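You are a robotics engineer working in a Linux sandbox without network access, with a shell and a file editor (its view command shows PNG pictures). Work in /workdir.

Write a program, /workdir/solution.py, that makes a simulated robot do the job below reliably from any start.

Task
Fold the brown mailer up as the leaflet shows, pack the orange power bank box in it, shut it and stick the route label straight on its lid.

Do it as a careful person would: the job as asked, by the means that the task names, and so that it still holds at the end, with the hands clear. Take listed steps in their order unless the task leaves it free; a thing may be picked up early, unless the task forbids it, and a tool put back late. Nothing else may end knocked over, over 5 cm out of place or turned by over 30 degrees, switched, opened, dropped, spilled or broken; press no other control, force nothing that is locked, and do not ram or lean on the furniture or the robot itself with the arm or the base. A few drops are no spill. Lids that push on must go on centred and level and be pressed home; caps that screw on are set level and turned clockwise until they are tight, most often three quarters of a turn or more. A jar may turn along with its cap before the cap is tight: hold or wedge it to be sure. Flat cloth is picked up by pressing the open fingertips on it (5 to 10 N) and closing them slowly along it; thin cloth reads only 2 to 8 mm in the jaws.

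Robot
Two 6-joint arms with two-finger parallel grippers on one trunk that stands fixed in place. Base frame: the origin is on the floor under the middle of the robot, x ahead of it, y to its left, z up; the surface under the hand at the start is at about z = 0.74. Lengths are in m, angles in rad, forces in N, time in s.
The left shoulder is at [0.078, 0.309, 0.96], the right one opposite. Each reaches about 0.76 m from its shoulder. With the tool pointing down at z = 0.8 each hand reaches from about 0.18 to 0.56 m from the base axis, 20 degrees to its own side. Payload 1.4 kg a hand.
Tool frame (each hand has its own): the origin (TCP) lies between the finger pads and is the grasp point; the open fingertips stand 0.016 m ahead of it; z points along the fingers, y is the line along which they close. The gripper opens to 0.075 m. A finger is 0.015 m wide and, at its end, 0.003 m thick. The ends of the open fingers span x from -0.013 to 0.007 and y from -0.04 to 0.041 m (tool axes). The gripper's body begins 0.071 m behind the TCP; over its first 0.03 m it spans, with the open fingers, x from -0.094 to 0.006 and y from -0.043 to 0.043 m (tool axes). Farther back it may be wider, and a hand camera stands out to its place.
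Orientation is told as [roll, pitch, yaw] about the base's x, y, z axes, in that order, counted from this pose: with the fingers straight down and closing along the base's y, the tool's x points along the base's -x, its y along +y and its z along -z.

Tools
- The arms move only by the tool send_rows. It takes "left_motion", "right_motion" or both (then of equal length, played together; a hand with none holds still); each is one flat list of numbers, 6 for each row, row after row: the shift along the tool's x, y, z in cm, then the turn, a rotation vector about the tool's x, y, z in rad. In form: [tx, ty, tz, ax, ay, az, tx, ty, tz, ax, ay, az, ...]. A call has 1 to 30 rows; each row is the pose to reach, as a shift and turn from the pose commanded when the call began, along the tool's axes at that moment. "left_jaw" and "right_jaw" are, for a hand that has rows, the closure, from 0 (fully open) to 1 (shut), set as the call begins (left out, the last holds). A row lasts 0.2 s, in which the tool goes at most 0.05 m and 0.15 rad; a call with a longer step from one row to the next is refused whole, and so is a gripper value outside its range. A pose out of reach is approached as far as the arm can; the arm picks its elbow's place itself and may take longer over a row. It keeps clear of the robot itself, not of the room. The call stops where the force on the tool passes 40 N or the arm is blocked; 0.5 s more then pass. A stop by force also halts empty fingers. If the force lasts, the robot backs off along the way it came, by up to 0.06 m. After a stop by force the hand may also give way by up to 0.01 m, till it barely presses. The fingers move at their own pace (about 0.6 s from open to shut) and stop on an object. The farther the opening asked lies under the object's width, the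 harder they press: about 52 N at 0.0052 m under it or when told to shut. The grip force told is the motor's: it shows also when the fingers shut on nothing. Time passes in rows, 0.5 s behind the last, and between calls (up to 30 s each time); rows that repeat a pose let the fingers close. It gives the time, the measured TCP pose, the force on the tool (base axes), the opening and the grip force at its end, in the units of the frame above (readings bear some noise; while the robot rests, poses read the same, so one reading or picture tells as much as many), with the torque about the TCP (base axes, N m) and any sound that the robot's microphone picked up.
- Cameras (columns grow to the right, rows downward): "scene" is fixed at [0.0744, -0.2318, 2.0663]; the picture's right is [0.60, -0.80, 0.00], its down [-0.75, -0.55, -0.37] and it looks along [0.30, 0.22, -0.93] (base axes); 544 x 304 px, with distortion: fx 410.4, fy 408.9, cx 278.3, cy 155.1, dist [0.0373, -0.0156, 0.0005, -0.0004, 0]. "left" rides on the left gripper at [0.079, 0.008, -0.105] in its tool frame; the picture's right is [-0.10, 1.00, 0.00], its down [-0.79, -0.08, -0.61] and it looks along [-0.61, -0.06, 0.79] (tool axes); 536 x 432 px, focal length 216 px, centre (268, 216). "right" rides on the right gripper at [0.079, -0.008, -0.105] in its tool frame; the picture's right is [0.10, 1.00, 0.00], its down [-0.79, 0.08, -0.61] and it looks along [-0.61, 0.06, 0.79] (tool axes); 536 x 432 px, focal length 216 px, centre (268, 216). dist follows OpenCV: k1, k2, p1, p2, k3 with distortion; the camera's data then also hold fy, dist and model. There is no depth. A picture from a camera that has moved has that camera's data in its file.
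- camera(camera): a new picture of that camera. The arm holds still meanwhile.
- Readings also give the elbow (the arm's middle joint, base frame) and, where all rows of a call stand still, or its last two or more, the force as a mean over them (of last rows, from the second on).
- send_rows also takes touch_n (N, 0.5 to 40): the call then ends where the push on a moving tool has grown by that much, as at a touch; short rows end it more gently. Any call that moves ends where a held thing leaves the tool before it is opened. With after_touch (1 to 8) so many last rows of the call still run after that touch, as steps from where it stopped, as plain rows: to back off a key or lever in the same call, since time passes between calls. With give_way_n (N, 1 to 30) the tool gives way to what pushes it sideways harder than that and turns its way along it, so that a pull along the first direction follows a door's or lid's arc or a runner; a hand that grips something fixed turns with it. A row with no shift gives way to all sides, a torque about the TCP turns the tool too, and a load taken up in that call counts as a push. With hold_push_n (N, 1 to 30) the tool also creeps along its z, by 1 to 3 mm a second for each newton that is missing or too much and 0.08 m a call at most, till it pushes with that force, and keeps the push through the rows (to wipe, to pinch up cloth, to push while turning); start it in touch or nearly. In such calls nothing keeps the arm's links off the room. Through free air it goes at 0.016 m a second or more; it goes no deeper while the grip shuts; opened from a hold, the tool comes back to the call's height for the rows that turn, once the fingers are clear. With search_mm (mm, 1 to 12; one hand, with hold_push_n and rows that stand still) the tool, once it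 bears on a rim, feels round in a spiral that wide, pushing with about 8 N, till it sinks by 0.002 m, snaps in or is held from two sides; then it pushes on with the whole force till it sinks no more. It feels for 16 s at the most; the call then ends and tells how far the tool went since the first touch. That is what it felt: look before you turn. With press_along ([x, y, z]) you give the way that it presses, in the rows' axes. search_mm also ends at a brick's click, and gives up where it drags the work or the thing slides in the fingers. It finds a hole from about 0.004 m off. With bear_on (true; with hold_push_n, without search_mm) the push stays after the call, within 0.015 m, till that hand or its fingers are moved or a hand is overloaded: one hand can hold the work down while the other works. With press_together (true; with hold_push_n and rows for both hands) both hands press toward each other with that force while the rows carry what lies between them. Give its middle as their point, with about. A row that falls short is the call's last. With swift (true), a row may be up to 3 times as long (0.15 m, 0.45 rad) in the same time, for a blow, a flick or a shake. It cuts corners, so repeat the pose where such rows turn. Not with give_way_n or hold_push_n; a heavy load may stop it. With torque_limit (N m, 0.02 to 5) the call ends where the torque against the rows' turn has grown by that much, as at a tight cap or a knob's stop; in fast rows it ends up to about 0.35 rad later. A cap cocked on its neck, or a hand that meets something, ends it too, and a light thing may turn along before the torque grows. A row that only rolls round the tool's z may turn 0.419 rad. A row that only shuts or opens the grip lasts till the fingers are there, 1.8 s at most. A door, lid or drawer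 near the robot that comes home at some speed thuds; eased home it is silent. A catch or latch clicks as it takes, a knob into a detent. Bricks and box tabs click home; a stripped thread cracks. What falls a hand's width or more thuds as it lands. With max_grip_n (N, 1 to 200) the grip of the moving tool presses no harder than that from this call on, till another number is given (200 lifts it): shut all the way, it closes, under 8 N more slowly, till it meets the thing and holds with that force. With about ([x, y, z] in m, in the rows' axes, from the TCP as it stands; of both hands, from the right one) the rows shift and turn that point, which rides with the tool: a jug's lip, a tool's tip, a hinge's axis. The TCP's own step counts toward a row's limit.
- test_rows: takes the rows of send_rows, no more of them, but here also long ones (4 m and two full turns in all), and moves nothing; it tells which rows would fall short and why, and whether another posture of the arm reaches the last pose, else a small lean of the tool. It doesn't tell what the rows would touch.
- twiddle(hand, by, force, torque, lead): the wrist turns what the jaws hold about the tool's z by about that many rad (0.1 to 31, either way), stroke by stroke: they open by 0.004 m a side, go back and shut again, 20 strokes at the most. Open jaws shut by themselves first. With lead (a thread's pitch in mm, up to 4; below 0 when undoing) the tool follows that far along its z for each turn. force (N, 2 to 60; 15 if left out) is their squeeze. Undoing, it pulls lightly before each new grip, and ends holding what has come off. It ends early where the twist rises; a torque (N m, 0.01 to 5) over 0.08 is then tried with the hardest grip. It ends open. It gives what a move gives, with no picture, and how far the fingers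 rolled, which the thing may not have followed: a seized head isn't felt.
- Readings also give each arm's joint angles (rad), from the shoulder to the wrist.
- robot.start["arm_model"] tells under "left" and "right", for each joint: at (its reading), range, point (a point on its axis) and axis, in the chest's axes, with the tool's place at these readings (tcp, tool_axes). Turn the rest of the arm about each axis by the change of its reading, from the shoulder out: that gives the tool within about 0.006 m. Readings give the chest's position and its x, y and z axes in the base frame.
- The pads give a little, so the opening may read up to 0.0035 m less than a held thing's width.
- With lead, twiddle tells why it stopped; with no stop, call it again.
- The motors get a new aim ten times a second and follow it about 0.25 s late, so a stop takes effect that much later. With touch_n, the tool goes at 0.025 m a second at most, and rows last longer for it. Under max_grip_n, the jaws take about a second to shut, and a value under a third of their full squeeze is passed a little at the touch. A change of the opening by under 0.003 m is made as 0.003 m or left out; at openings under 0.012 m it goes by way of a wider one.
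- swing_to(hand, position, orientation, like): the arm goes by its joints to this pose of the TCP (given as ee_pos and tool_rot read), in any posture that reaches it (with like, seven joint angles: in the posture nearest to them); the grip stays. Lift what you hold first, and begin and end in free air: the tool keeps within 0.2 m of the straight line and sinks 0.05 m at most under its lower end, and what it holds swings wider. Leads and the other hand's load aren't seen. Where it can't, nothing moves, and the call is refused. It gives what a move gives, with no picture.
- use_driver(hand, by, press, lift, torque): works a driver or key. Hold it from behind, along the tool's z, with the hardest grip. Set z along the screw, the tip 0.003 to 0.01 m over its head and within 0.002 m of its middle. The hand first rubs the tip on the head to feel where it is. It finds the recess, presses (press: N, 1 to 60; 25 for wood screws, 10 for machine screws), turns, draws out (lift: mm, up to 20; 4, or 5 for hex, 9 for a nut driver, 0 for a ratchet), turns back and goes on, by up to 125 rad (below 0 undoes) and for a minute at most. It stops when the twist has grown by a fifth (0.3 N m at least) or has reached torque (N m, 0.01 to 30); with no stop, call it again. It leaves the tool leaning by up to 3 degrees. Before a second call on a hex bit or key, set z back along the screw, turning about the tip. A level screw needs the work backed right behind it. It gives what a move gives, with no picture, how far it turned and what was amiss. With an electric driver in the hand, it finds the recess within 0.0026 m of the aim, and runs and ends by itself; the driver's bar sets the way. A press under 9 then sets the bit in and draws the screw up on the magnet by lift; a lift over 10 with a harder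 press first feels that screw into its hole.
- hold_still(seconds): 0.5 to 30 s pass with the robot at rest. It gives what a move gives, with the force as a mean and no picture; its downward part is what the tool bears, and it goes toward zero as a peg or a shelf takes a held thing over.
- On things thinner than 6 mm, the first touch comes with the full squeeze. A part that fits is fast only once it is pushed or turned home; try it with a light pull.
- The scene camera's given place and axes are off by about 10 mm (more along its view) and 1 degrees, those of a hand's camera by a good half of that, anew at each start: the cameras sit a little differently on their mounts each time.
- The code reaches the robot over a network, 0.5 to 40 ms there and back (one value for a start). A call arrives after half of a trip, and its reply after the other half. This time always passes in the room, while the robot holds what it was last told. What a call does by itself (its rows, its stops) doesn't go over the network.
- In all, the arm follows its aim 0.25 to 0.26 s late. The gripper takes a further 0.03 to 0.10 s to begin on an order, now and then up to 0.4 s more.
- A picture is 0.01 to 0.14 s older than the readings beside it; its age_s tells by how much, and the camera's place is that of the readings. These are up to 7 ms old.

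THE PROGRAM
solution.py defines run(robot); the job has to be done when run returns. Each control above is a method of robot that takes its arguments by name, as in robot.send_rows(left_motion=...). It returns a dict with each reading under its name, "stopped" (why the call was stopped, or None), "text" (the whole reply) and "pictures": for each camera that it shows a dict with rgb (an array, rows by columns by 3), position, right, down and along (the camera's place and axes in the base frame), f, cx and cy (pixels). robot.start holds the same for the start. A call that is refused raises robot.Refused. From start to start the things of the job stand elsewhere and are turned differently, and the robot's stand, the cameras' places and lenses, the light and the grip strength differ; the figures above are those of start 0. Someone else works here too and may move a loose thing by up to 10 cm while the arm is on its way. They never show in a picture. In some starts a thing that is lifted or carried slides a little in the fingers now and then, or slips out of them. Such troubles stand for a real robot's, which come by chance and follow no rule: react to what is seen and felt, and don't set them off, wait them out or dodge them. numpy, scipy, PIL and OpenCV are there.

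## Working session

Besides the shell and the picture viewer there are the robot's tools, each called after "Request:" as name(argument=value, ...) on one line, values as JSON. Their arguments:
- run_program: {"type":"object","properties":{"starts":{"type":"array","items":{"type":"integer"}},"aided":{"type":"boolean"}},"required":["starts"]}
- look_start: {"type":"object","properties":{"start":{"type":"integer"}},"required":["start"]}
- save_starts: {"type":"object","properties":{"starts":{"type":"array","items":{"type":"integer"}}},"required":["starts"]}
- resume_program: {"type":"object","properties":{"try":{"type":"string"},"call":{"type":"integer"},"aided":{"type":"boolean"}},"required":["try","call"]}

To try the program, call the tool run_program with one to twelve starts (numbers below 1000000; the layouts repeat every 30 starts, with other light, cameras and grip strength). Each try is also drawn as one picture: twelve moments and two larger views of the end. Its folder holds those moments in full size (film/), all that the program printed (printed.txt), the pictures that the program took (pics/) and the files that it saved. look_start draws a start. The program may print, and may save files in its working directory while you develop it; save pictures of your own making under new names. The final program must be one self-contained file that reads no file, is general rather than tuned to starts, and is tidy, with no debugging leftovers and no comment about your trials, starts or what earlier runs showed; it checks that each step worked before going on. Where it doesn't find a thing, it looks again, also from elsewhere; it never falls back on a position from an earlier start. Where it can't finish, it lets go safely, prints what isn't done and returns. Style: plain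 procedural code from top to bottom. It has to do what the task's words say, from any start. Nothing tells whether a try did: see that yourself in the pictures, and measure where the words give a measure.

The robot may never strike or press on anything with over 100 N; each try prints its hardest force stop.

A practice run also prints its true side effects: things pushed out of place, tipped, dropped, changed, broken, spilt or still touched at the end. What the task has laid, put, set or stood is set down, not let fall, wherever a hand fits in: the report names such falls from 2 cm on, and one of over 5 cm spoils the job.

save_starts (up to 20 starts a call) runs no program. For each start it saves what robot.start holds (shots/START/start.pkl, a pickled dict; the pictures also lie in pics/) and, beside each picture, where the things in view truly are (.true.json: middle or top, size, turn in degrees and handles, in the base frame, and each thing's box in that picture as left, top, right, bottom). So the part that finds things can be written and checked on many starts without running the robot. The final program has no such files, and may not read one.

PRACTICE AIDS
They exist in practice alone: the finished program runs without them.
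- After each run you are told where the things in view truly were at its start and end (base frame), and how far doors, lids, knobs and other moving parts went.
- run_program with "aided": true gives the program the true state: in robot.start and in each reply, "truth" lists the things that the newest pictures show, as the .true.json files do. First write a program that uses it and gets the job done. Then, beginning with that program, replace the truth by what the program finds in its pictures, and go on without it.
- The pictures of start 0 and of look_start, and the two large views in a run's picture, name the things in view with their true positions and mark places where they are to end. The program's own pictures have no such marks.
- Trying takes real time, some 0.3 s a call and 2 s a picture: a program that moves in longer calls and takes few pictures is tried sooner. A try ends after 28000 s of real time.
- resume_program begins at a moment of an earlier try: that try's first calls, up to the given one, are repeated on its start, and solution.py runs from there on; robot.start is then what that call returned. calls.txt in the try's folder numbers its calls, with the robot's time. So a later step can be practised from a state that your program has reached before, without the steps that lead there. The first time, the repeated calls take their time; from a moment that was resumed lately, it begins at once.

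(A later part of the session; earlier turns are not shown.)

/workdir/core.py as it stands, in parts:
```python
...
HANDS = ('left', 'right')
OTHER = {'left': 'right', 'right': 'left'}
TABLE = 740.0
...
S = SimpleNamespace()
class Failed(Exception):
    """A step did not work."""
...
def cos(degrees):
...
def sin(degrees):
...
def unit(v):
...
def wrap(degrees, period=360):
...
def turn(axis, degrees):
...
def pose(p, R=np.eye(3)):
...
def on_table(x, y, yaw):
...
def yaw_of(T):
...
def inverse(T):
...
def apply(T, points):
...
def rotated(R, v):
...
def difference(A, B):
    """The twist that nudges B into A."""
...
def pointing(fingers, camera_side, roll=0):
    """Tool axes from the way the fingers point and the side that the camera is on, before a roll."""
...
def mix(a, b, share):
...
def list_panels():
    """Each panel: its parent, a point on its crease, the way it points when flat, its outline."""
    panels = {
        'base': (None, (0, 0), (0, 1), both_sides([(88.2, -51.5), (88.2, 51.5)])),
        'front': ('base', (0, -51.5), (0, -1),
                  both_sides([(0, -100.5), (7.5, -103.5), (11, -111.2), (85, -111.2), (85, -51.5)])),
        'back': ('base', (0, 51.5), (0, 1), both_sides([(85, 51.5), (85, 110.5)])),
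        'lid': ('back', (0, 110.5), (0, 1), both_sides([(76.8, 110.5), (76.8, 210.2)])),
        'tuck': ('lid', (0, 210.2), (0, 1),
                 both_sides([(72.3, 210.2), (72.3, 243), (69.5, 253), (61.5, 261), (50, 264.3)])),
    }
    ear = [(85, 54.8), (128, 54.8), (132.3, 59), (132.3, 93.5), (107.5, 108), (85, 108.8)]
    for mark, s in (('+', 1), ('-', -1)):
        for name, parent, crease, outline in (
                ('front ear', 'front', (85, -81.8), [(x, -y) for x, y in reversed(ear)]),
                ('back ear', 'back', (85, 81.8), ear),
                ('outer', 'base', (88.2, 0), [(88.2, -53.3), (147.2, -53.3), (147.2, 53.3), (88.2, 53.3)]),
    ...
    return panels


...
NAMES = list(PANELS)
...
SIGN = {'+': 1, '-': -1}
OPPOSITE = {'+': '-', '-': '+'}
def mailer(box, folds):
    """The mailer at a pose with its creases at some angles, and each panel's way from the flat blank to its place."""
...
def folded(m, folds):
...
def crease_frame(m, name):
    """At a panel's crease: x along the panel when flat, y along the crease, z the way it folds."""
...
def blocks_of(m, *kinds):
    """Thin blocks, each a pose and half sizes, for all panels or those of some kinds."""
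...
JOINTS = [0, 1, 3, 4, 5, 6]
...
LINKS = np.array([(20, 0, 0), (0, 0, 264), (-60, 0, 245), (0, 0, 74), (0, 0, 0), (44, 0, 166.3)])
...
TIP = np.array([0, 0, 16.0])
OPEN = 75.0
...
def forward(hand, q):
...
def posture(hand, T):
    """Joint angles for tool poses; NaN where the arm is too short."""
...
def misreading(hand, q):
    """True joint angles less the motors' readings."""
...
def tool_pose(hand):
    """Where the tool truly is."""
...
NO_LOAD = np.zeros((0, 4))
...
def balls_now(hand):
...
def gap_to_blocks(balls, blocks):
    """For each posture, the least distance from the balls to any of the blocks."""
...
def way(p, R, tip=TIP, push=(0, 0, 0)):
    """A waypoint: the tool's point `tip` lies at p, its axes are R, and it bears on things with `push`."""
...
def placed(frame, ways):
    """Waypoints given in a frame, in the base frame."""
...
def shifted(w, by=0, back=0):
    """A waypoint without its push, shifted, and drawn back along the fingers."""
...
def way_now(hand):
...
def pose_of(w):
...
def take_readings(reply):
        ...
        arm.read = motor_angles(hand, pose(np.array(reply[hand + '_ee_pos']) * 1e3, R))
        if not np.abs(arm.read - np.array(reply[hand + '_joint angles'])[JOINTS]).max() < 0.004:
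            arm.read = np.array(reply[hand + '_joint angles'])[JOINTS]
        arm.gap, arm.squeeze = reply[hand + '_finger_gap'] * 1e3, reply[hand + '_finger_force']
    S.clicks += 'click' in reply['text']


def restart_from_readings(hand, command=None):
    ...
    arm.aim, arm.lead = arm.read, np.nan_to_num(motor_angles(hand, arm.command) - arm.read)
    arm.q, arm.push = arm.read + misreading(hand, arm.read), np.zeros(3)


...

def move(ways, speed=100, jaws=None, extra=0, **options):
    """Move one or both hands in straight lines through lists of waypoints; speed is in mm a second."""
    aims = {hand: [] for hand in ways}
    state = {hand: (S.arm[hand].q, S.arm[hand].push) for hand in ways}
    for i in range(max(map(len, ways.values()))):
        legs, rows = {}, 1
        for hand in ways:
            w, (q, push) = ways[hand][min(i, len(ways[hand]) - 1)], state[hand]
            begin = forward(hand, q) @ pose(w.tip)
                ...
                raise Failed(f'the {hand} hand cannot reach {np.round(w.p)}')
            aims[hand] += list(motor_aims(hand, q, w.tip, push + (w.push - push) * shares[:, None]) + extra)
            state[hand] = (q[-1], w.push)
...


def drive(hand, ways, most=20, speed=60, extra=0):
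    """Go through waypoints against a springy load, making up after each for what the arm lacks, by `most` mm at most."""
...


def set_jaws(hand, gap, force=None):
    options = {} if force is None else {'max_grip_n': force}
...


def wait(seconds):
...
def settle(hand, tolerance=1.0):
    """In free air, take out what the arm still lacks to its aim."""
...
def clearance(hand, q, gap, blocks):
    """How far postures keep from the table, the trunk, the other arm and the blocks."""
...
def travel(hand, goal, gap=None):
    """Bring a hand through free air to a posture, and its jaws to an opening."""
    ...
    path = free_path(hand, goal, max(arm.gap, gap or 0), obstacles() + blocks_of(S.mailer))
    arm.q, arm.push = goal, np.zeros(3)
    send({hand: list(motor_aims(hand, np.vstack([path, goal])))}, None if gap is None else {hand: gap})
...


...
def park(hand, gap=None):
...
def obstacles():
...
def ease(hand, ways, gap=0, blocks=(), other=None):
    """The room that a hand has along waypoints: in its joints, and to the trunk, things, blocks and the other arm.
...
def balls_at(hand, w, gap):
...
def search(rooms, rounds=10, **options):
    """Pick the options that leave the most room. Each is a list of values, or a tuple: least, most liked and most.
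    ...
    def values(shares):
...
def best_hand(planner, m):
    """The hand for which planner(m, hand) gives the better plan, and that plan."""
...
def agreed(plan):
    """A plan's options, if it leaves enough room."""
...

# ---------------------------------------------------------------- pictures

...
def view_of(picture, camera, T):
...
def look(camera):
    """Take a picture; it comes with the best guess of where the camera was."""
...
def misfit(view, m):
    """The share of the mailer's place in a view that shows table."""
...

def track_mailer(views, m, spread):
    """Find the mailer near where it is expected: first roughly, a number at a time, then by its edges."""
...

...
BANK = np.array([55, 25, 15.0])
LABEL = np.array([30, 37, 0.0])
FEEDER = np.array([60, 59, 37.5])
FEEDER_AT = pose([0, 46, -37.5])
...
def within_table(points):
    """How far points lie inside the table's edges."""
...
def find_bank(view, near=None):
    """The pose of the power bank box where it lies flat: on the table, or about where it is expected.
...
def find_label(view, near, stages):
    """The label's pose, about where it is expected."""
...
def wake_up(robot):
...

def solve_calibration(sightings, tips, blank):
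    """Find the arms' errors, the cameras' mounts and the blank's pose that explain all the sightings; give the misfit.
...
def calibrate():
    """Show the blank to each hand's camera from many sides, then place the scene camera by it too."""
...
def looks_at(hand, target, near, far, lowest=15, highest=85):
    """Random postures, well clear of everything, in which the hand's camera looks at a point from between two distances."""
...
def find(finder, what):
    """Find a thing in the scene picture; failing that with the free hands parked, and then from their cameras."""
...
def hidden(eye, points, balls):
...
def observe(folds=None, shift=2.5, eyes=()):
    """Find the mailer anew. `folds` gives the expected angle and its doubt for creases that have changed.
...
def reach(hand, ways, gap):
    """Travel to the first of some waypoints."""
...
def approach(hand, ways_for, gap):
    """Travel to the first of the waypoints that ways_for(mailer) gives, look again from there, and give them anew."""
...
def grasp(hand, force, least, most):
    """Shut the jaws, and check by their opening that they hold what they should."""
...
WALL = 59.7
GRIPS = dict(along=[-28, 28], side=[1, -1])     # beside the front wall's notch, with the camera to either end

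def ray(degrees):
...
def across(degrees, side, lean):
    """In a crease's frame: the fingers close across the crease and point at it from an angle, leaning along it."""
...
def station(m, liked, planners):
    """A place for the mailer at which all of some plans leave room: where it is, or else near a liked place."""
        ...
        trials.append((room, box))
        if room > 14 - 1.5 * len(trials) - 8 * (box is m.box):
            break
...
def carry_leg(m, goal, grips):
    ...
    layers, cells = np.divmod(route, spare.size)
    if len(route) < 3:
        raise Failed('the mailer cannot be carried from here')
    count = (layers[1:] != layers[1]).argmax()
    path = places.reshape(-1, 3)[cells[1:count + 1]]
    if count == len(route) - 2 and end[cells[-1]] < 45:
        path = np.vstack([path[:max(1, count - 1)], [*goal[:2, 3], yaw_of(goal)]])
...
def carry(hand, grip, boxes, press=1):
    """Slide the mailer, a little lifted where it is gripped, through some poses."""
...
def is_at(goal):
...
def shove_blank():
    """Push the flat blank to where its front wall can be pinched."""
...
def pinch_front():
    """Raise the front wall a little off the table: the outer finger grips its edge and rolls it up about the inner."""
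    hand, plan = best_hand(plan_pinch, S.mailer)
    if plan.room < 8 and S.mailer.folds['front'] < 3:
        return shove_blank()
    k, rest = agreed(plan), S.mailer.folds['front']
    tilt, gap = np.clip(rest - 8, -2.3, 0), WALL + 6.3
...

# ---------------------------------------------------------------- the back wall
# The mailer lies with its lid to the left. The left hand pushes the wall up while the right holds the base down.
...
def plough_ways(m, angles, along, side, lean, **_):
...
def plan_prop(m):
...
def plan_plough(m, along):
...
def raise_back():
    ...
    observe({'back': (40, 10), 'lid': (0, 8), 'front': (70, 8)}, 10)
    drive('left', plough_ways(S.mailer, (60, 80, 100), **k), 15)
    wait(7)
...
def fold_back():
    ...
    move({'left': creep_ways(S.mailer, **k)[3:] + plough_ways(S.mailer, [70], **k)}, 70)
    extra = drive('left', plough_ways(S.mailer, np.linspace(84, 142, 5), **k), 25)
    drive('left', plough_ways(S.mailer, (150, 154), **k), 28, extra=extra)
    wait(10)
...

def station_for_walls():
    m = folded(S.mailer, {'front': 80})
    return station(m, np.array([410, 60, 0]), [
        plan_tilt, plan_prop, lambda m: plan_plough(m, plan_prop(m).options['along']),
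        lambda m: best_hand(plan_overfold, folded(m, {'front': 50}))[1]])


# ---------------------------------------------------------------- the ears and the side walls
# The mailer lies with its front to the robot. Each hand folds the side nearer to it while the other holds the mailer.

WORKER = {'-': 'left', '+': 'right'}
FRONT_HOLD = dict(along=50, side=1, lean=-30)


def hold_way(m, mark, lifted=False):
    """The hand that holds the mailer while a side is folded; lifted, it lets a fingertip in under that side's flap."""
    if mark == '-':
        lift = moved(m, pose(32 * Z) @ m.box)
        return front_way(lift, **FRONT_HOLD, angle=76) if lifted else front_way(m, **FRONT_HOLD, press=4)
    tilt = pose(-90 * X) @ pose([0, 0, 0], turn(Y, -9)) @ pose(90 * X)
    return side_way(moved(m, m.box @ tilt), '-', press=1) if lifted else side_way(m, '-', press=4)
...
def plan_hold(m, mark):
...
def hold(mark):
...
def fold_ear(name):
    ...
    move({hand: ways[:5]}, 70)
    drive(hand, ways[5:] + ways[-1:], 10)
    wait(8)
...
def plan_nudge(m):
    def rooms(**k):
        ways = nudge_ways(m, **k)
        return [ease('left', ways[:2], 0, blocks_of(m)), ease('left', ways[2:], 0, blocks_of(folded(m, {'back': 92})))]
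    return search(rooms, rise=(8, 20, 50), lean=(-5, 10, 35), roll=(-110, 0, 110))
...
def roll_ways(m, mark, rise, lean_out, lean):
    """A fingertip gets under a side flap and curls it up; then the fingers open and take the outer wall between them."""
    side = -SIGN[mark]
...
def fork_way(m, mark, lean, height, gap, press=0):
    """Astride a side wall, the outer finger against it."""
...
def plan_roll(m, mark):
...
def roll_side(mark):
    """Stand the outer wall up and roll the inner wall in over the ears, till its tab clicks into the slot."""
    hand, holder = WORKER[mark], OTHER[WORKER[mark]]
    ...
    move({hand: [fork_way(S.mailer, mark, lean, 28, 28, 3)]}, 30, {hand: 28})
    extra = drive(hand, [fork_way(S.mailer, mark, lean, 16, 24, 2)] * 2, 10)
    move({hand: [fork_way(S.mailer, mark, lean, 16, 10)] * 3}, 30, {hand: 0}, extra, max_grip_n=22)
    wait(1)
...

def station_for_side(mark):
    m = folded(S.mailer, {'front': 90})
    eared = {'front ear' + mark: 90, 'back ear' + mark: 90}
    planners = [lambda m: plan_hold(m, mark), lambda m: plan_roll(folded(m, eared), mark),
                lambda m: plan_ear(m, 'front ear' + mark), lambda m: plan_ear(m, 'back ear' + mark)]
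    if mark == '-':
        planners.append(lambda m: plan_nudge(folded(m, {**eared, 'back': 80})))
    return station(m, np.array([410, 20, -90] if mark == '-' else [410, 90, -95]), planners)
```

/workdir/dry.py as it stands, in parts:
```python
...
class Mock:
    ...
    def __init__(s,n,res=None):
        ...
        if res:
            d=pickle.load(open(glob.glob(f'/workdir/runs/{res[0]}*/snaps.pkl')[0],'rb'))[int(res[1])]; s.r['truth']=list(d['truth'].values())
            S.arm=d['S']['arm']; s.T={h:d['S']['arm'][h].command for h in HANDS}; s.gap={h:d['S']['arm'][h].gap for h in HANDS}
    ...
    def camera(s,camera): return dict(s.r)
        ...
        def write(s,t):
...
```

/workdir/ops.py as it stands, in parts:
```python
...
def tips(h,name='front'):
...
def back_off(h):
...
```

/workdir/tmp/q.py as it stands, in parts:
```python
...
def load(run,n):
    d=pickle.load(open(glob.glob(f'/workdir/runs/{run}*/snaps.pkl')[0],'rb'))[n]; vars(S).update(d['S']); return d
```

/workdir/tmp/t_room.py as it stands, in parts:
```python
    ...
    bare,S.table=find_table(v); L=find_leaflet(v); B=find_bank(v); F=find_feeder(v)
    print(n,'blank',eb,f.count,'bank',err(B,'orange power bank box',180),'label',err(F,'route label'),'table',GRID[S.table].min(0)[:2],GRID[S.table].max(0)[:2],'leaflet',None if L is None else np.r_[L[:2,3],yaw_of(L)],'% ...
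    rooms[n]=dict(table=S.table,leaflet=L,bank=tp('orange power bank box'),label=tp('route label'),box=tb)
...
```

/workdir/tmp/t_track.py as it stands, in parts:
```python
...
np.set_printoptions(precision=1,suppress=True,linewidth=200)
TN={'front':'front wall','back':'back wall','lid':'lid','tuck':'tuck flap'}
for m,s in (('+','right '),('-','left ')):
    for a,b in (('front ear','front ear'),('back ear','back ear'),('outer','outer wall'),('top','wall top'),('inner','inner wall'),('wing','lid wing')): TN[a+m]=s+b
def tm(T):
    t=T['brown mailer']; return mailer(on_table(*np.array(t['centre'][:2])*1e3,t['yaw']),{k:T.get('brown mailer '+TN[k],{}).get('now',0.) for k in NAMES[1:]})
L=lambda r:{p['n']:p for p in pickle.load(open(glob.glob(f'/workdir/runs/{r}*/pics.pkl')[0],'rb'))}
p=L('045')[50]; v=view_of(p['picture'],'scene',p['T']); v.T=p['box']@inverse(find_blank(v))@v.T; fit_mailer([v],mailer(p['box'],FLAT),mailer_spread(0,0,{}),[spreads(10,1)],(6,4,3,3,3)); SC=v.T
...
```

```bash
cd /workdir; python - <<'EOF'
def sub(f,a,b,c=1):
    s=open(f).read(); assert a in s,(f,a); open(f,'w').write(s.replace(a,b,c))
f='src/j_sides.py'
sub(f,"return [ease('left', ways[:2], 0, blocks_of(m)), ease('left', ways[2:], 0, blocks_of(folded(m, {'back': 92})))]",
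      "return [ease('left', ways[:2], 0, blocks_of(m)) + 8, ease('left', ways[2:], 0, blocks_of(folded(m, {'back': 92}))) + 8]")
s=open(f).read(); s=s[:s.index('def station_for_side')]+'''def station_for_side(mark):
    m = folded(S.mailer, {'front': 90})
    eared = {'front ear' + mark: 90, 'back ear' + mark: 90}
    planners = [lambda m: plan_hold(m, mark), lambda m: plan_roll(folded(m, eared), mark)]
    planners += [functools.partial(plan_ear, name=name) for name in eared if m.folds[name] < 65]
    if mark == '-':
        planners.append(lambda m: plan_nudge(folded(m, {**eared, 'back': 80})))
    return station(m, np.array([410, 20, -85] if mark == '-' else [410, 120, -92]), planners)


def carry_by_side(goal):
    hold('+')
    here = np.array([*S.mailer.box[:2, 3], yaw_of(S.mailer.box)])
    there = np.array([*goal[:2, 3], here[2] + wrap(yaw_of(goal) - here[2])])
    carry('left', hold_way(S.mailer, '+'), on_table(*np.linspace(here, there, 5).T), 4)
    observe(shift=6)


def work_on_side(mark):
    folds = S.mailer.folds
    if not S.arm[OTHER[WORKER[mark]]].busy:
        goal = station_for_side(mark)
        if not is_at(goal):
            return (carry_by_front if mark == '-' else carry_by_side)(goal)
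    if folds['outer' + mark] > 80 and folds['top' + mark] + folds['inner' + mark] > 165 and S.last_step != press_side:
        return attempt(press_side, mark)
    for name in ('front ear' + mark, 'back ear' + mark):
        if folds[name] < 65:
            return attempt(fold_ear, name)
    if mark == '-' and folds['back'] < 88 and S.last_step != nudge_back:
        return attempt(nudge_back)
    attempt(roll_side, mark)


'''
s=s.replace("return (carry_by_front if mark == '-' else carry_by_side)(goal)","return attempt(carry_by_front if mark == '-' else carry_by_side, goal)")
open(f,'w').write(s)
f='src/i_walls.py'
s=open(f).read(); s=s[:s.index('def station_for_walls')]+'''def station_for_walls():
    planners = [plan_prop, lambda m: plan_plough(m, plan_prop(m).options['along'])]
    if S.mailer.folds['back'] < 35:
        planners += [plan_tilt, lambda m: best_hand(plan_overfold, folded(m, {'front': 50}))[1]]
    return station(folded(S.mailer, {'front': 80}), np.array([410, 60, 0]), planners)


def work_on_walls():
    folds = S.mailer.folds
    if folds['front'] < 20 or folds['front'] < 30 and S.failed_step == carry_by_front:
        return attempt(pinch_front)
    goal = station_for_walls()
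    if folds['front'] < 38 or not is_at(goal):
        return attempt(carry_by_front, goal)
    if folds['front'] < (74 if folds['back'] < 35 else 58):
        return attempt(fold_front)
    attempt(raise_back if folds['back'] < 35 else fold_back)


'''
s=s.replace('''    hand, plan = best_hand(plan_pinch, S.mailer)
    if plan.room < 8 and S.mailer.folds['front'] < 3:
        return shove_blank()
''','''    hand, plan = best_hand(plan_pinch, S.mailer)
''').replace('''        return attempt(pinch_front)
''','''        awkward = folds['front'] < 3 and best_hand(plan_pinch, S.mailer)[1].room < 8
        return attempt(shove_blank if awkward else pinch_front)
''')
open(f,'w').write(s)
f='src/h_carry.py'
sub(f,'''    if len(route) < 3:
        raise Failed('the mailer cannot be carried from here')
''','''    if len(route) < 3:
        if not valid.reshape(len(toll), -1)[:, cells[0]].any():
            raise Failed('the mailer cannot be carried from here')
        return toll.reshape(len(toll), -1)[:, cells[0]].argmin(), m.box[None]
''')
sub(f,"if room > 14 - 1.5 * len(trials) - 8 * (box is m.box):","if room > 12 - 1.2 * len(trials) - 7 * (box is m.box):")
f='src/c_motion.py'
s=open(f).read(); i,j=s.index('def drive'),s.index('def set_jaws')
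s=s[:i]+'''def drive(ways, most=20, speed=60):
    """Go through waypoints against a springy load, making up after each for what an arm lacks, by `most` mm at most."""
    for step in zip(*ways.values()):
        move({hand: [w] for hand, w in zip(ways, step)}, speed, insist=True)
        for hand, w in zip(ways, step):
            arm = S.arm[hand]
            extra = arm.extra + 0.8 * (arm.q - posture(hand, tool_pose(hand)))
            arm.extra = extra * min(1, most / max(np.linalg.norm(apply(forward(hand, arm.q + extra), w.tip) - w.p), 1))


'''+s[j:]
s=s.replace("def move(ways, speed=100, jaws=None, extra=0, **options):","def move(ways, speed=100, jaws=None, insist=False, **options):")
s=s.replace('''speed is in mm a second."""
''','''speed is in mm a second.

    With `insist`, the hands go on making up for what drive() has found them to lack.
    """
    for hand in ways:
        S.arm[hand].extra = S.arm[hand].extra * insist
''').replace("shares[:, None]) + extra)","shares[:, None]) + S.arm[hand].extra)")
s=s.replace("    arm.q, arm.push = arm.read + misreading(hand, arm.read), np.zeros(3)","    arm.q, arm.push, arm.extra = arm.read + misreading(hand, arm.read), np.zeros(3), 0")
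s=s.replace("    arm.q, arm.push = goal, np.zeros(3)","    arm.q, arm.push, arm.extra = goal, np.zeros(3), 0")
open(f,'w').write(s)
f='src/i_walls.py'
sub(f,"drive('left', plough_ways(S.mailer, (60, 80, 100), **k), 15)","drive({'left': plough_ways(S.mailer, (60, 80, 100), **k)}, 15)")
sub(f,'''    extra = drive('left', plough_ways(S.mailer, np.linspace(84, 142, 5), **k), 25)
    drive('left', plough_ways(S.mailer, (150, 154), **k), 28, extra=extra)''','''    drive({'left': plough_ways(S.mailer, (84, 98, 113, 128, 142, 150, 154), **k)}, 27)''')
f='src/j_sides.py'
sub(f,"drive(hand, ways[5:] + ways[-1:], 10)","drive({hand: ways[5:] + ways[-1:]}, 10)")
sub(f,"extra = drive(hand, [fork_way(S.mailer, mark, lean, 16, 24, 2)] * 2, 10)","drive({hand: [fork_way(S.mailer, mark, lean, 16, 24, 2)] * 2}, 10)")
sub(f,"{hand: 0}, extra, max_grip_n=22)","{hand: 0}, insist=True, max_grip_n=22)")
f='src/g_observe.py'
s=open(f).read()+'''def back_off(hand):
    """Let go of whatever a hand holds, after setting the power bank box down, and draw the hand back."""
    arm = S.arm[hand]
    try:
        if len(arm.load) and 40 < arm.gap < 56:
            lower_bank(hand)
        move({hand: [shifted(way_now(hand))]}, jaws={hand: min(OPEN, arm.gap + 20) * (arm.gap > 1)}, max_grip_n=200)
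        if clearance(hand, arm.q, arm.gap, obstacles() + blocks_of(S.mailer)) < 25:
            move({hand: [shifted(way_now(hand), 12 * Z, 45)]}, 60)
    except Failed as reason:
        print('While backing off:', reason)
    arm.busy, arm.load = False, NO_LOAD


def attempt(step, *arguments):
    """Run one step; if it goes wrong, back off and see how things stand."""
    S.last_step, S.failed_step = step, None
    try:
        step(*arguments)
    except Failed as reason:
        print(f'{step.__name__} went wrong: {reason}')
        S.failed_step = step
        for hand in HANDS:
            back_off(hand)
        take_stock()


def take_stock():
    if 'bank' not in S.things and not S.packed:
        S.things['bank'] = (find(find_bank, 'the power bank box'), BANK)
    try:
        observe({name: (S.mailer.folds[name], 20) for name in S.creases}, 10, HANDS if S.creases else ())
    except Failed as reason:
        print(reason)


'''
open(f,'w').write(s)
EOF
cat > src/k_bank.py <<'EOF'
# ---------------------------------------------------------------- the power bank box

def bank_way(T, side, lean, up=0):
    return placed(T, [way((up - 4) * Z, pointing(sin(lean) * X - cos(lean) * Z, side * X))])[0]


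def take_bank(hand, k):
    """Grip the power bank box by its long sides, after a last look at it; give the pose that it had."""
    T = S.things['bank'][0]
    reach(hand, [bank_way(T, **k, up=65)], OPEN)
    del S.things['bank']
    seen = find_bank(look(hand), T)
    if seen is None or np.linalg.norm(difference(seen, T)[:3]) > 18:
        raise Failed('the power bank box is not where it was')
    move({hand: [bank_way(seen, **k, up=40), bank_way(seen, **k)]}, 60)
    grasp(hand, 15, 44, 54)
    S.arm[hand].load = np.c_[apply(inverse(pose_of(bank_way(seen, **k))) @ seen, np.outer([-35, 0, 35], X)), [27] * 3]
    return seen


def lower_bank(hand):
    """Set the power bank box down on whatever is under it."""
    here = way_now(hand)
    move({hand: [shifted(here, (TABLE + 8 - here.p[2]) * Z)]}, 40, touch_n=6)


def set_bank_down(hand, k, T):
    if not 44 < S.arm[hand].gap < 54:
        raise Failed('the power bank box has slipped out')
    move({hand: [bank_way(T, **k, up=6)]}, 60)
    move({hand: [bank_way(T, **k, up=-3)]}, 25)
    set_jaws(hand, 62, 200)
    S.arm[hand].busy, S.arm[hand].load = False, NO_LOAD
    move({hand: [bank_way(T, **k, up=85)]}, 80)
    return find_bank(look(hand), T)


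def bank_is_clear():
    """Whether the power bank box lies to the left of where the mailer will be folded."""
    return apply(S.things['bank'][0], BANK * [(1, 1, 0), (1, -1, 0), (-1, 1, 0), (-1, -1, 0)])[:, 1].min() > 445


def park_bank():
    here = S.things['bank'][0]
    others = [block for name, block in S.things.items() if name != 'bank'] + blocks_of(S.mailer)

    def place(x, y, turned):
        return pose(x * X + y * Y + (TABLE + 15) * Z, pointing(Z, here[:3, 0], turned))

    def plan(m, hand):
        def rooms(side, lean, **where):
            there = place(**where)
            ends = apply(there, np.outer([-30, 0, 30], X))
            ways = [bank_way(T, side, lean, 45) for T in (here, there)]
            return [ease(hand, ways, OPEN) + 8, within_table(ends).min(1) - 25, gap_to_blocks((ends, np.full(3, 40)), others),
                    ends[..., 1].min(1) - 480]
        return search(rooms, side=[1, -1], lean=(-25, 0, 25), x=(260, 380, 540), y=(480, 560, 640), turned=(-90, 0, 90))

    hand, best = best_hand(plan, S.mailer)
    k = agreed(best)
    there = place(k.pop('x'), k.pop('y'), k.pop('turned'))
    here = take_bank(hand, k)
    move({hand: [bank_way(T, **k, up=22) for T in (here, there)]}, 120)
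    seen = set_bank_down(hand, k, there)
    S.things['bank'] = (find(find_bank, 'the power bank box') if seen is None else seen, BANK)


def in_mailer(m, turned):
    return m.box @ pose(18 * Z, pointing(Z, X, turned))


def plan_packing(m, hand):
    here, walls = S.things['bank'][0], blocks_of(m, 'lid', 'wing', 'tuck', 'outer', 'top', 'inner')
    return search(lambda turned, **k: [
        ease(hand, [bank_way(here, **k, up=up) for up in (45, 70)], OPEN) + 8,
        ease(hand, [bank_way(in_mailer(m, turned), **k, up=up) for up in (0, 40, 80)], 55, walls)],
        side=[1, -1], turned=[0, 180], lean=(-35, 0, 35))


def pack_bank():
    hand, plan = best_hand(plan_packing, S.mailer)
    k = agreed(plan)
    turned = k.pop('turned')
    park(OTHER[hand])
    here = take_bank(hand, k)
    move({hand: [bank_way(here, **k, up=45)]}, 80)
    ways = approach(hand, lambda m: [bank_way(in_mailer(m, turned), **k, up=78)], None)
    move({hand: ways})
    there = in_mailer(S.mailer, turned)
    seen = set_bank_down(hand, k, there)
    if seen is None:
        raise Failed('the power bank box is not to be seen in the mailer')
    S.packed = True
    observe()


EOF
cat > src/l_lid.py <<'EOF'
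# ---------------------------------------------------------------- the wings, the tuck flap and the lid
# One hand holds the lid by its tuck flap, and so folds that, while the other pushes a wing in.

LID = 99.7
# Shutting: the angles of the lid and the tuck flap, then how far up each the fingers bear, and how hard.
SHUTTING = ((25, 76, 46, 0, 31, 1.8), (44, 87, 46, 0, 31, 2.5), (50, 98, 46, 1.5, 32, 3), (53, 108, 46, 3.2, 34, 3.7),
            (54, 117, 46, 4.5, 36, 4), (61, 117, 46, 4.8, 35, 4), (68, 112, 46, 4.5, 33, 3.5))


def aimed(m, hand, p, bearing, rise, roll, push=(0, 0, 0)):
    """A shut fingertip at p. The hand stands toward a bearing in the mailer's frame, and its wrist is rolled so far."""
    fingers = -rotated(m.box[:3, :3], cos(rise) * (cos(bearing) * X + sin(bearing) * Y) + sin(rise) * Z)
    wrist = p - fingers * (TIP[2] + LINKS[5, 2]) - S.arm[hand].foot[:3, 3]
    return way(p, pointing(fingers, np.cross(np.cross(Z, wrist), fingers), roll), push=push)


def tuck_way(m, along, side, lean, tuck, lid, press=0, height=28):
    """Gripping the tuck flap, with it and the lid at some angles, and pressing the mailer onto the table."""
    grip = way(along * Y + LID * ray(lid) + height * ray(lid + tuck), across(lid + tuck, side, lean),
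               push=-press * (cos(lid) * X + 0.6 * sin(lid) * Z))
    return placed(crease_frame(m, 'lid'), [grip])[0]


def beside_tuck(m, along, side, lean, tuck, lid):
    return shifted(tuck_way(m, along, side, lean, tuck, lid, height=58), back=8 + np.abs(lean) / 3)


def tuck_ways(m, slant, lid, tuck, **grip):
    begin = m.folds['tuck'] + 1.2 * slant, m.folds['lid'] - 0.2 * slant
    ways = [beside_tuck(m, **grip, tuck=begin[0], lid=begin[1]), tuck_way(m, **grip, tuck=begin[0], lid=begin[1])]
    for share in np.linspace(0, 1, 6):
        angles = mix(m.folds['tuck'] + slant, tuck, share), mix(m.folds['lid'], lid, share)
        press = np.minimum(min(6.5, 25 * share), 4.6 / np.maximum(0.3, sin(sum(angles))))
        ways.append(tuck_way(m, **grip, tuck=angles[0], lid=angles[1], press=press))
    return ways


def untuck_ways(m, last, lid, tuck, **grip):
    """Easing the tuck flap back before it is let go; the last time, the lid is pulled up on the way."""
    rest = 0.735 * tuck - 18
    angles = [(85, -3, 4.5), (68, 12, 3.5), (58, 28, 2), (62, 8, 1)] if last else [(rest + 20, lid, 4), (rest, lid, 0)]
    return [tuck_way(m, **grip, tuck=a, lid=b, press=press) for a, b, press in angles] + [
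        beside_tuck(m, **grip, tuck=angles[-1][0], lid=angles[-1][1])]


def plan_tuck(m, mark):
    hand, last = OTHER[WORKER[mark]], m.folds['wing' + OPPOSITE[mark]] > 70

    def rooms(slant, **k):
        ways = tuck_ways(m, slant, **k)
        return [ease(hand, ways + untuck_ways(m, last, **k), 10, blocks_of(m, 'front', 'outer')),
                ease(hand, ways[:2], 60, blocks_of(m, 'wing', 'lid')),
                ease(hand, ways[-1:], 3, blocks_of(folded(m, {'lid': -16}), 'wing', 'lid'))]
    return search(rooms, 14, along=(-35, 0, 35), side=[1, -1], lean=(-60, 0, 60), slant=(0, 5, 38), lid=(-22, -16, -10),
                  tuck=(104, 108, 112) if last else (60, 90, 105))


def wing_ways(m, mark, bearing_out, rise_out, roll_out, bearing, rise, roll):
    sign, T, begin = SIGN[mark], m.poses['lid'], min(m.folds['wing' + mark], 30)
    root = apply(T, [sign * 76.8, 162.5, 1.5])

    def toward(angle):
        return T[:3, :3] @ (sign * cos(angle) * X + sin(angle) * Z)

    def at(p, share, push=(0, 0, 0)):
        return aimed(m, WORKER[mark], root + p, 90 - sign * (90 + mix(bearing_out, bearing, share)),
                     mix(rise_out, rise, share), mix(roll_out, roll, share), push)

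    return [at(far * toward(begin) + behind * toward(begin - 90), 0) for far, behind in ((85, 22), (40, 16))] + [
        at(37 * toward(angle) + 6 * toward(angle - 90), np.clip((angle - 30) / 110, 0, 1), toward(angle + 90) * angle / 70)
        for angle in [(begin + 40) / 2, *np.linspace(40, 155, 6)]]


def plan_wing(m, mark, holding):
    """`holding` is how the other hand holds the tuck flap."""
    m = folded(m, {name: holding[name] for name in ('lid', 'tuck')})
    around = (blocks_of(m, 'lid', 'tuck', 'outer', 'top', 'front'),
              balls_at(OTHER[WORKER[mark]], tuck_ways(m, **holding)[-1], 3))
    return search(lambda **k: [ease(WORKER[mark], wing_ways(m, mark, **k), 0, *around) + 4], 14, bearing_out=(-25, -5, 8),
                  rise_out=(10, 30, 60), roll_out=(-110, 0, 110), bearing=(0, 20, 50), rise=(0, 20, 50), roll=(-110, 0, 110))


def fold_wing(mark):
    hand, holder, name = WORKER[mark], OTHER[WORKER[mark]], 'wing' + mark
    holding, last = agreed(plan_tuck(S.mailer, mark)), S.mailer.folds['wing' + OPPOSITE[mark]] > 70
    park(hand)
    ways = approach(holder, lambda m: tuck_ways(m, **holding), 60)
    move({holder: ways[:2]}, 60)
    move({holder: ways[2:3]}, 30, {holder: 25})
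    grasp(holder, 25, 1, 6)
    move({holder: ways[3:]}, 70)
    held = S.mailer = folded(S.mailer, {name: holding[name] for name in ('lid', 'tuck')})
    k = agreed(plan_wing(S.mailer, mark, holding))
    reach(hand, wing_ways(S.mailer, mark, **k), 0)
    observe({'lid': (holding['lid'], 5)}, 7)
    ways = wing_ways(S.mailer, mark, **k)
    move({hand: ways[:5]}, 70)
    drive({hand: ways[5:] + ways[-1:]}, 10)
    wait(7)
    move({hand: [ways[7], ways[6], shifted(ways[5]), shifted(ways[5], 45 * SIGN[mark] * S.mailer.box[:3, 0])]}, 70)
    ways = untuck_ways(held, last, **{name: value for name, value in holding.items() if name != 'slant'})
    move({holder: ways[:-1]}, 60)
    set_jaws(holder, 24, 200)
    S.arm[holder].busy = False
    move({holder: ways[-1:]})
    observe({name: (85, 20), 'tuck': (0.735 * holding['tuck'] - 17, 8), 'lid': (4 if last else -16, 7)}, 5, HANDS)


def lid_ways(m, bearing, rise, roll):
    """The left fingertip follows the lid down and keeps it from rising; at last it presses it home."""
    F = crease_frame(m, 'lid')
    steps = [(m.folds['lid'], 46, 0, 18)] + [(lid, far, push, 2.5 if push else 7) for lid, _, far, push, _, _ in SHUTTING]
    return [aimed(m, 'left', apply(F, 35 * Y + far * ray(lid) + off * ray(lid - 90)), bearing, rise, roll,
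                  push * F[:3, :3] @ ray(lid + 90)) for lid, far, push, off in steps + [(79, 47, 4, 2.5), (90, 48, 8, 1.5)]]


def tuck_in_ways(m, bearing, rise, roll):
    """The right fingertip pulls the lid down by its tuck flap, and bends that in till it is past the front wall."""
    F, begin = crease_frame(m, 'lid'), (m.folds['lid'], m.folds['tuck'])
    steps = [(*begin, 33, 0, 22), (*begin, 31, 0, 5)] + [(lid, tuck, far, push, 4.5) for lid, tuck, _, _, far, push in SHUTTING]
    ways = [aimed(m, 'right', apply(F, 15 * Y + LID * ray(lid) + far * ray(lid + tuck) + off * ray(lid + tuck - 90)),
                  bearing, rise, roll, push * F[:3, :3] @ ray(lid + tuck + 90)) for lid, tuck, far, push, off in steps]
    return ways + [shifted(ways[-1], 22 * Z - 30 * m.box[:3, 1])]


def plan_shutting(m):
    stages = [blocks_of(folded(m, {'lid': lid, 'tuck': tuck})) for lid, tuck in
              ((m.folds['lid'], m.folds['tuck']), SHUTTING[0][:2], SHUTTING[-2][:2], (90, 90))]

    def left_rooms(**k):
        ways = lid_ways(m, **k)
        return [ease('left', ways)] + [ease('left', [ways[i]], 0, blocks) for i, blocks in zip((0, 1, -4, -1), stages)]

    def right_rooms(**k):
        ways, others = tuck_in_ways(m, **k), lid_ways(m, **left.options)
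        return [ease('right', ways)] + [ease('right', [ways[i]], 0, blocks, balls_at('left', others[j], 0))
                                        for i, j, blocks in zip((1, 2, -3), (0, 1, -4), stages)]

    left = search(left_rooms, bearing=(110, 170, 200), rise=(25, 50, 70), roll=(-110, 0, 110))
    right = search(right_rooms, bearing=(-50, -35, -20), rise=(38, 50, 65), roll=(-110, 0, 110))
    return SimpleNamespace(room=min(left.room, right.room), options=(left.options, right.options))


def shut_lid():
    left, right = agreed(plan_shutting(S.mailer))
    reach('left', lid_ways(S.mailer, **left), 0)
    S.arm['left'].busy = True
    tucking = approach('right', lambda m: tuck_in_ways(m, **right), 0)
    following = lid_ways(S.mailer, **left)
    move({'left': following[:1], 'right': tucking[:2]}, 50)
    drive({'left': following[1:-2], 'right': tucking[2:-1]}, 10, 40)
    move({'left': following[-2:-1], 'right': tucking[-1:]}, 40)
    move({'left': following[-1:]}, 30)
    wait(8)
    move({'left': [shifted(following[-1], 45 * Z)]})
    S.arm['left'].busy = False
    observe({'lid': (88, 8), 'tuck': (88, 3)}, 10, HANDS)


def station_for_lid():
    def plan_wings(m, mark):
        m = folded(m, {'wing+': 90, 'tuck': 48, 'lid': -16}) if mark == '-' else m
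        holding = plan_tuck(m, mark)
        return min(holding, plan_wing(m, mark, holding.options), key=lambda plan: plan.room)

    ready = {'wing+': 90, 'wing-': 90, 'tuck': 62, 'lid': 5}
    planners = [lambda m: plan_shutting(folded(m, ready)), lambda m: plan_label(folded(m, {**ready, 'lid': 90, 'tuck': 90}))]
    planners += [functools.partial(plan_wings, mark=mark) for mark in SIGN if S.mailer.folds['wing' + mark] < 70]
    if not S.packed:
        planners.append(lambda m: best_hand(plan_packing, m)[1])
    return station(S.mailer, np.array([435, 90, -90]), planners)


def work_on_lid():
    if not S.packed or S.failed_step:
        goal = station_for_lid()
        if not is_at(goal):
            return attempt(carry_by_side, goal)
    if S.arm['left'].busy:
        return attempt(let_go, 'left', 30, 65)
    if not S.packed:
        return attempt(pack_bank)
    for mark in SIGN:
        if S.mailer.folds['wing' + mark] <= 70:
            return attempt(fold_wing, mark)
    attempt(shut_lid)


EOF
cat > src/m_label.py <<'EOF'
# ---------------------------------------------------------------- the label
# The right hand takes the label by its free end, sloping so that the far end meets the lid first. The left rubs it down.

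SLOPE = 33
ON_LID = pose([21, -1, 61.5])       # in the mailer's frame, as the leaflet shows


def label_way(frame, bearing, side, depth, up, back=0):
    """The fingertips `depth` along a label from its free end, and `up` over it."""
    fingers, camera_side = sin(bearing) * X + cos(bearing) * Y, side * (cos(bearing) * X - sin(bearing) * Y)
    R = turn(X, -30) @ pointing(fingers, camera_side)
    return placed(frame, [shifted(way((depth - LABEL[1]) * Y + up * Z, R), back=back)])[0]


def picking_ways(label, **k):
    return [label_way(label, **k, depth=depth, up=up) for depth, up in ((-14, 4), (14, 4), (14, 70))]


def laying_way(frame, slope, up=0, back=0, **k):
    """Holding the label at a slope, with its far end where it belongs."""
    return label_way(frame, **k, depth=74 - 64 * cos(slope), up=64 * sin(slope) + up, back=back)


def rubbing_ways(m, x, y, bearing, rise, roll):
    return [aimed(m, 'left', apply(m.box, [x, y, ON_LID[2, 3] + up]), bearing, rise, roll, -press * Z)
            for up, press in ((9, 0), (0, 0), (0, 7), (9, 0))]


def plan_label(m):
    label, frame = S.things['feeder'][0] @ inverse(FEEDER_AT), m.box @ ON_LID
    holding = search(lambda **k: [ease('right', picking_ways(label, **k), 24) + 14, ease('right', [
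        laying_way(frame, *how, **k) for how in ((SLOPE, 30), (8, 0), (8, 4, 35))], 10)], bearing=(-25, 0, 25), side=[1, -1])
    other = balls_at('right', laying_way(frame, 8, **holding.options), 10)
    rubbing = search(lambda **k: [ease('left', rubbing_ways(m, 21, 20, **k) + rubbing_ways(m, 21, 3, **k), 0, blocks_of(m), other) + 5],
                     bearing=(100, 160, 200), rise=(45, 70, 85), roll=(-110, 0, 110))
    return SimpleNamespace(room=min(holding.room, rubbing.room), options=(holding.options, rubbing.options))


def see_label(near, stages):
    """Look at the label from over it with the left camera."""
    postures = looks_at('left', near[:3, 3], 170, 260, 50)
    cameras = (forward('left', postures) @ S.arm['left'].mount)[:, :3, 3]
    corners = apply(near, LABEL * [(1, 1, 0), (1, -1, 0), (-1, 1, 0), (-1, -1, 0)])
    costs = [hidden(eye, corners, balls_now('right')).sum() - 2 * unit(eye - near[:3, 3])[2] for eye in cameras]
    for i in np.argsort(costs + 0.1 * np.linalg.norm(postures - S.arm['left'].q, axis=1))[:2]:
        travel('left', postures[i], 0)
        seen = find_label(look('left'), near, stages)
        if seen is not None:
            return seen
    raise Failed('the label is not to be seen')


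def stick_label():
    k, rubbing = agreed(plan_label(S.mailer))
    label = S.things['feeder'][0] @ inverse(FEEDER_AT)
    postures = looks_at('right', label[:3, 3], 150, 230, 50)
    begin = posture('right', pose_of(picking_ways(label, **k)[0]))
    travel('right', postures[np.linalg.norm(postures - begin, axis=1).argmin()], 24)
    label = find_label(look('right'), label, [(21, 3, 9, 3), (3, 0.5, 3, 0.5)])
    if label is None:
        S.things['feeder'] = (find(find_feeder, 'the label feeder') @ FEEDER_AT, FEEDER)
        raise Failed('the label is not where it was')
    S.things['feeder'] = (label @ FEEDER_AT, FEEDER)
    ways = reach('right', picking_ways(label, **k), 24)
    settle('right')
    move({'right': ways[1:2]}, 40)
    settle('right')
    grasp('right', 15, -1, 3)
    move({'right': ways[2:]}, 40)
    sloping = pose([0, 37 - 37 * cos(SLOPE), 37 * sin(SLOPE)], turn(X, -SLOPE))
    held = inverse(pose_of(laying_way(np.eye(4), SLOPE, **k))) @ sloping
    S.arm['right'].load = np.c_[apply(held, [(-15, 18, 0), (15, 18, 0)]), [24, 24]]
    approach('right', lambda m: [laying_way(m.box @ ON_LID, SLOPE, 30, **k)], None)
    settle('right')
    held = inverse(tool_pose('right')) @ see_label(tool_pose('right') @ held, [(15, 3, 15, 3), (3, 0.5, 3, 0.5)])
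    observe()
    frame = S.mailer.box @ ON_LID @ sloping @ inverse(pose_of(laying_way(np.eye(4), SLOPE, **k)) @ held)
    frame = pose([*frame[:2, 3], TABLE + ON_LID[2, 3]], turn(Z, yaw_of(frame)))
    S.arm['right'].load = NO_LOAD
    move({'right': [laying_way(frame, SLOPE, 12, **k)]}, 40)
    settle('right')
    reach('left', [shifted(rubbing_ways(S.mailer, 21, 20, **rubbing)[0], 60 * Z)], 0)
    S.labelled = True
    move({'right': [laying_way(frame, slope, **k) for slope in (SLOPE, 28, 21, 14, 8)]}, 30)
    move({'left': rubbing_ways(S.mailer, 21, 20, **rubbing) + rubbing_ways(S.mailer, 21, 3, **rubbing)[:3]}, 40)
    move({'right': [laying_way(frame, 8, 4, **k)]}, jaws={'right': 12}, max_grip_n=200)
    S.arm['right'].busy = False
    wait(0.5)
    move({'right': [laying_way(frame, 8, 4, 35, **k)]}, 30)
    move({'left': rubbing_ways(S.mailer, 21, 3, **rubbing)[3:]})


def rub_label():
    rubbing = agreed(plan_label(S.mailer))[1]
    park('right')
    observe()
    spots = [(21 + x, y) for y in (-28, -5, 24) for x in (-16, 16)]
    move({'left': [w for spot in spots for w in rubbing_ways(S.mailer, *spot, **rubbing)]}, 60)
    move({'left': [shifted(way_now('left'), 50 * Z)]})
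    S.rubbed = True


EOF
cat > src/n_run.py <<'EOF'
# ---------------------------------------------------------------- the job

def measure_up():
    for _ in range(3):
        try:
            return calibrate()
        except Failed as reason:
            print('Measuring up went wrong:', reason)
    raise Failed('the arms could not be calibrated')


def until(done, work, most, what, creases=()):
    """Work on one stage of the job, a step at a time, till it is seen to be done."""
    S.creases, S.last_step, S.failed_step = creases, None, None
    for _ in range(most):
        if done():
            return
        work()
    if not done():
        raise Failed(what)


def do_job():
    until(bank_is_clear, lambda: attempt(park_bank), 5, 'the power bank box is in the way')
    until(lambda: S.mailer.folds['back'] > 86, work_on_walls, 22, 'the front and back walls are not up', ['front', 'back', 'lid'])
    for mark in '-+':
        creases = ['front', 'back'] + [kind + mark for kind in ('front ear', 'back ear', 'outer', 'top', 'inner')]
        until(lambda: S.locked[mark], lambda: work_on_side(mark), 16, 'a side wall is not rolled in', creases)
        if S.arm['right'].busy:
            attempt(let_go, 'right', 30, 55)
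    until(lambda: S.mailer.folds['lid'] > 80, work_on_lid, 16, 'the mailer is not packed and shut', ['lid', 'tuck', 'wing+', 'wing-'])
    until(lambda: S.labelled, lambda: attempt(stick_label), 3, 'the label is not on the lid')
    until(lambda: S.rubbed, lambda: attempt(rub_label), 2, 'the label is not rubbed down')


def run(robot):
    wake_up(robot)
    S.locked, S.packed, S.labelled, S.rubbed = {'-': False, '+': False}, False, False, False
    try:
        measure_up()
        do_job()
        print('Done.')
    except Failed as reason:
        print('Not done:', reason)
    for hand in HANDS:
        back_off(hand)
        try:
            park(hand)
        except Failed as reason:
            print('While parking:', reason)
EOF
cat > harness.py <<'EOF'
"""dev only: logs against the truth, snapshots for resume"""
import pickle,glob,copy,sys,time,os,traceback,io
import core
from core import *
np.set_printoptions(precision=0,suppress=True,linewidth=200)
TN={'front':'front wall','back':'back wall','lid':'lid','tuck':'tuck flap'}
for m,s in (('+','right '),('-','left ')):
    for a,b in (('front ear','front ear'),('back ear','back ear'),('outer','outer wall'),('top','wall top'),('inner','inner wall'),('wing','lid wing')): TN[a+m]=s+b
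def short(k): return (''.join(w[0] for w in k.split()) if ' ' in k else k[:2])+(k[-1] if k[-1] in '+-' else '')
def true_mailer(T):
    t=T['brown mailer']; return mailer(on_table(*np.array(t['centre'][:2])*1e3,t['yaw']),{k:T.get('brown mailer '+TN[k],{}).get('now',0.) for k in NAMES[1:]})
def I(a): return '('+','.join('%.0f'%v for v in np.ravel(a))+')'
D=SimpleNamespace(n=0,t=0,truth={},fresh=set(),pics=[],snaps={},last={},box=None,obs=[],dry=False,stop=None)
def log(*a):
    with open('log.txt','a') as f: print(*a,file=f)
def where():
    fr=[f for f in traceback.extract_stack() if f.filename.endswith('core.py')]
    fr=[f for f in fr if f.name not in ('run','do_job','until','attempt','<lambda>') and not f.name.startswith('work_on')]
    return '>'.join(f'{f.name}:{f.lineno}' for f in fr[:1])+''.join('>'+f.name for f in fr[1:] if f.name!='send')
def changes():
    if 'brown mailer' not in D.truth: return ''
    m=true_mailer(D.truth); out=[f'{short(k)}={v:.0f}' for k,v in m.folds.items() if abs(v-D.last.get(k,0))>1.5 and not D.last.update({k:v})]
    if D.box is None: D.box=m.box
    d=inverse(D.box)@m.box
    if np.abs(d[:2,3]).max()>2 or abs(yaw_of(d))>1.5: out.append('box'+I([*d[:2,3],yaw_of(d)])); D.box=m.box
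    t=D.truth['brown mailer']
    if t['tilt']>1: out.append('tilt%d'%t['tilt'])
    for k,name in (('orange power bank box','bank'),('route label','label')):
        if k in D.truth:
            t=D.truth[k]; v=np.r_[np.array(t['centre'])*1e3,t['yaw'],t['tilt']]
            if np.abs(v-D.last.get(k,0)).max()>2.5: out.append(name+I(v)); D.last[k]=v
    return ' '.join(out)
class Spy:
    def __init__(s,rb): s.rb=rb; s.start=rb.start; s.Refused=rb.Refused; s.take(rb.start)
    def take(s,r):
        if r.get('truth'): D.fresh={t['name'] for t in r['truth']}
        for t in r.get('truth',[]): D.truth[t['name']]=t
        D.t=r.get('t',D.t)
    def __getattr__(s,name):
        def f(**k):
            r=getattr(s.rb,name)(**k); D.n+=name!='test_rows'; s.take(r); notes=[l[:120] for l in r.get('text','').split('\n') if re.search('heard|out of reach|stopped',l)]
            hs=[h for h in HANDS if h+'_motion' in k]; tips=[]
            for h in hs:
                arm=S.arm[h]; keep=arm.read; arm.read=np.array(r[h+'_joint angles'])[JOINTS]
                if 'brown mailer' in D.truth: tips.append(h[0]+I(apply(inverse(true_mailer(D.truth).box)@tool_pose(h),TIP))+'e'+I(apply(tool_pose(h),TIP)-apply(forward(h,arm.q),TIP))+'g%.0f/%.0f'%(r[h+'_finger_gap']*1e3,r[h+'_finger_force']))
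                arm.read=keep
            c=changes()
            if name!='camera' or c: log(' ',D.n,where(),*tips,c,*notes)
            if name=='camera':
                c=k['camera']; p=dict(r['pictures'][c]); p['rgb']=cv2.imencode('.png',np.asarray(p['rgb']))[1]
                D.pics.append(dict(n=D.n,camera=c,picture=p,T=S.scene if c=='scene' else tool_pose(c)@S.arm[c].mount,truth=copy.deepcopy(D.truth),fresh=set(D.fresh),where=where()))
            return r
        return f
def state():
    d={k:v for k,v in vars(S).items() if k not in ('robot','last_step','failed_step')}; d['arm']={h:SimpleNamespace(**{k:v for k,v in vars(a).items() if k!='lens'}) for h,a in S.arm.items()}
    return copy.deepcopy(d)
def snap(): D.snaps[D.n]=dict(S=state(),truth=copy.deepcopy(D.truth),t=D.t)
def save(): pickle.dump(D.snaps,open('snaps.pkl','wb')); pickle.dump(dict(pics=D.pics,obs=D.obs),open('pics.pkl','wb'))
def wrap_fn(name,make): setattr(core,name,make(getattr(core,name)))
def errors():
    if 'brown mailer' not in D.truth: return ''
    t=true_mailer(D.truth); d=inverse(t.box)@S.mailer.box
    return 'err'+I([*d[:2,3],yaw_of(d)])+' '+' '.join(f"{short(k)}{v:.0f}/{S.mailer.folds[k]:.0f}"+('' if 'brown mailer '+TN[k] in D.fresh else '?') for k,v in t.folds.items() if abs(v-S.mailer.folds[k])>3.5 or k=='front' and v<30)
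class Stop(Exception): pass
def _attempt(f):
    def g(step,*a):
        if D.stop and D.stop(step.__name__,a): raise Stop()
        snap(); log('==',D.n,step.__name__,*[I([*x[:2,3],yaw_of(x)]) if np.ndim(x) else x for x in a],'at',I([*S.mailer.box[:2,3],yaw_of(S.mailer.box)]),'t=%.0f cpu=%.0f'%(D.t,time.process_time())); f(step,*a)
    return g
def _observe(f):
    def g(*a,**k):
        n=D.n
        try: f(*a,**k)
        finally: log('  obs',D.n,''.join(p['camera'][0] for p in D.pics if p['n']>n),errors())
    return g
def _track(f):
    def g(views,m,spread):
        r=f(views,m,spread); D.obs.append(dict(n=D.n,count=len(views),box=m.box,folds=m.folds,spread=spread,fit=(r.mailer.box,r.mailer.folds)))
        mf=[misfit(v,r.mailer) for v in views]
        if max(mf)>.02 or r.count<80: log('    fit',r.count,np.round(mf,3).tolist())
        return r
    return g
def _agreed(f):
    def g(p):
        os_=p.options if isinstance(p.options,tuple) else [p.options]
        log('    plan %.0f'%p.room,*[f'{k}={v:.0f}' for o in os_ for k,v in o.items()]); return f(p)
    return g
def _solve(f):
    def g(s,t,b):
        r=f(s,t,b)
        if len(t)==2: log('    calibration',len(s),[v is not None for v in t.values()],'misfit %.2f'%r,errors())
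        return r
    return g
def _print(*a): print(D.n,*a); log('!!',D.n,*a)
def install():
    for n,w in (('attempt',_attempt),('observe',_observe),('track_mailer',_track),('agreed',_agreed),('solve_calibration',_solve)): wrap_fn(n,w)
    core.print=_print
def main(robot,res=None,stop=None,job=None):
    install(); D.stop=stop; spy=Spy(robot)
    try:
        if not res: core.run(spy)
        else:
            d=pickle.load(open(glob.glob(f'/workdir/runs/{res[0]}*/snaps.pkl')[0],'rb'))[res[1]]; D.n=res[1]; now=dict(D.truth); D.truth={**d['truth'],**now}
            st=pickle.load(open('/workdir/shots/%d/start.pkl'%(int(glob.glob(f'/workdir/runs/{res[0]}*')[0].split('start')[1])%30),'rb'))
            vars(S).update(d['S']); S.robot=spy; S.last_step=S.failed_step=None
            for h in HANDS: S.arm[h].lens=view_of(st['pictures'][h],h,S.arm[h].mount)
            old={h:S.arm[h].read for h in HANDS}; take_readings(robot.start); log('resumed: joints differ %.0f'%(max(np.abs(old[h]-S.arm[h].read).max() for h in HANDS)*1e3),errors())
            try: (job or core.do_job)(); print('Done.')
            except Failed as e: _print('Not done:',e)
    except Stop: snap(); log('== stop',D.n,'t=%.0f cpu=%.0f'%(D.t,time.process_time()))
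    finally:
        save(); log('end',D.n,'t=%.0f cpu=%.0f'%(D.t,time.process_time()))
        os.system('cp /workdir/core.py .')
EOF
python build.py; python -c "import harness"; grep -n "touch_n\|stopped" src/*.py
```

```text
src/c_motion.py:71:        if reply['stopped'] or 'out of reach' in reply['text']:
src/c_motion.py:72:            halted = [hand for hand in HANDS if hand in aims or f'({hand} hand)' in (reply['stopped'] or '')]
src/c_motion.py:75:            cut = re.search(r'row (\d+).*held thing left', reply['stopped'] or '')
src/c_motion.py:76:            if cut and not any(S.arm[hand].busy and f'({hand} hand)' in reply['stopped'] for hand in HANDS):
src/c_motion.py:80:            raise Failed(reply['stopped'] or 'the arm fell short of a pose')
src/k_bank.py:24:    move({hand: [shifted(here, (TABLE + 8 - here.p[2]) * Z)]}, 40, touch_n=6)
```

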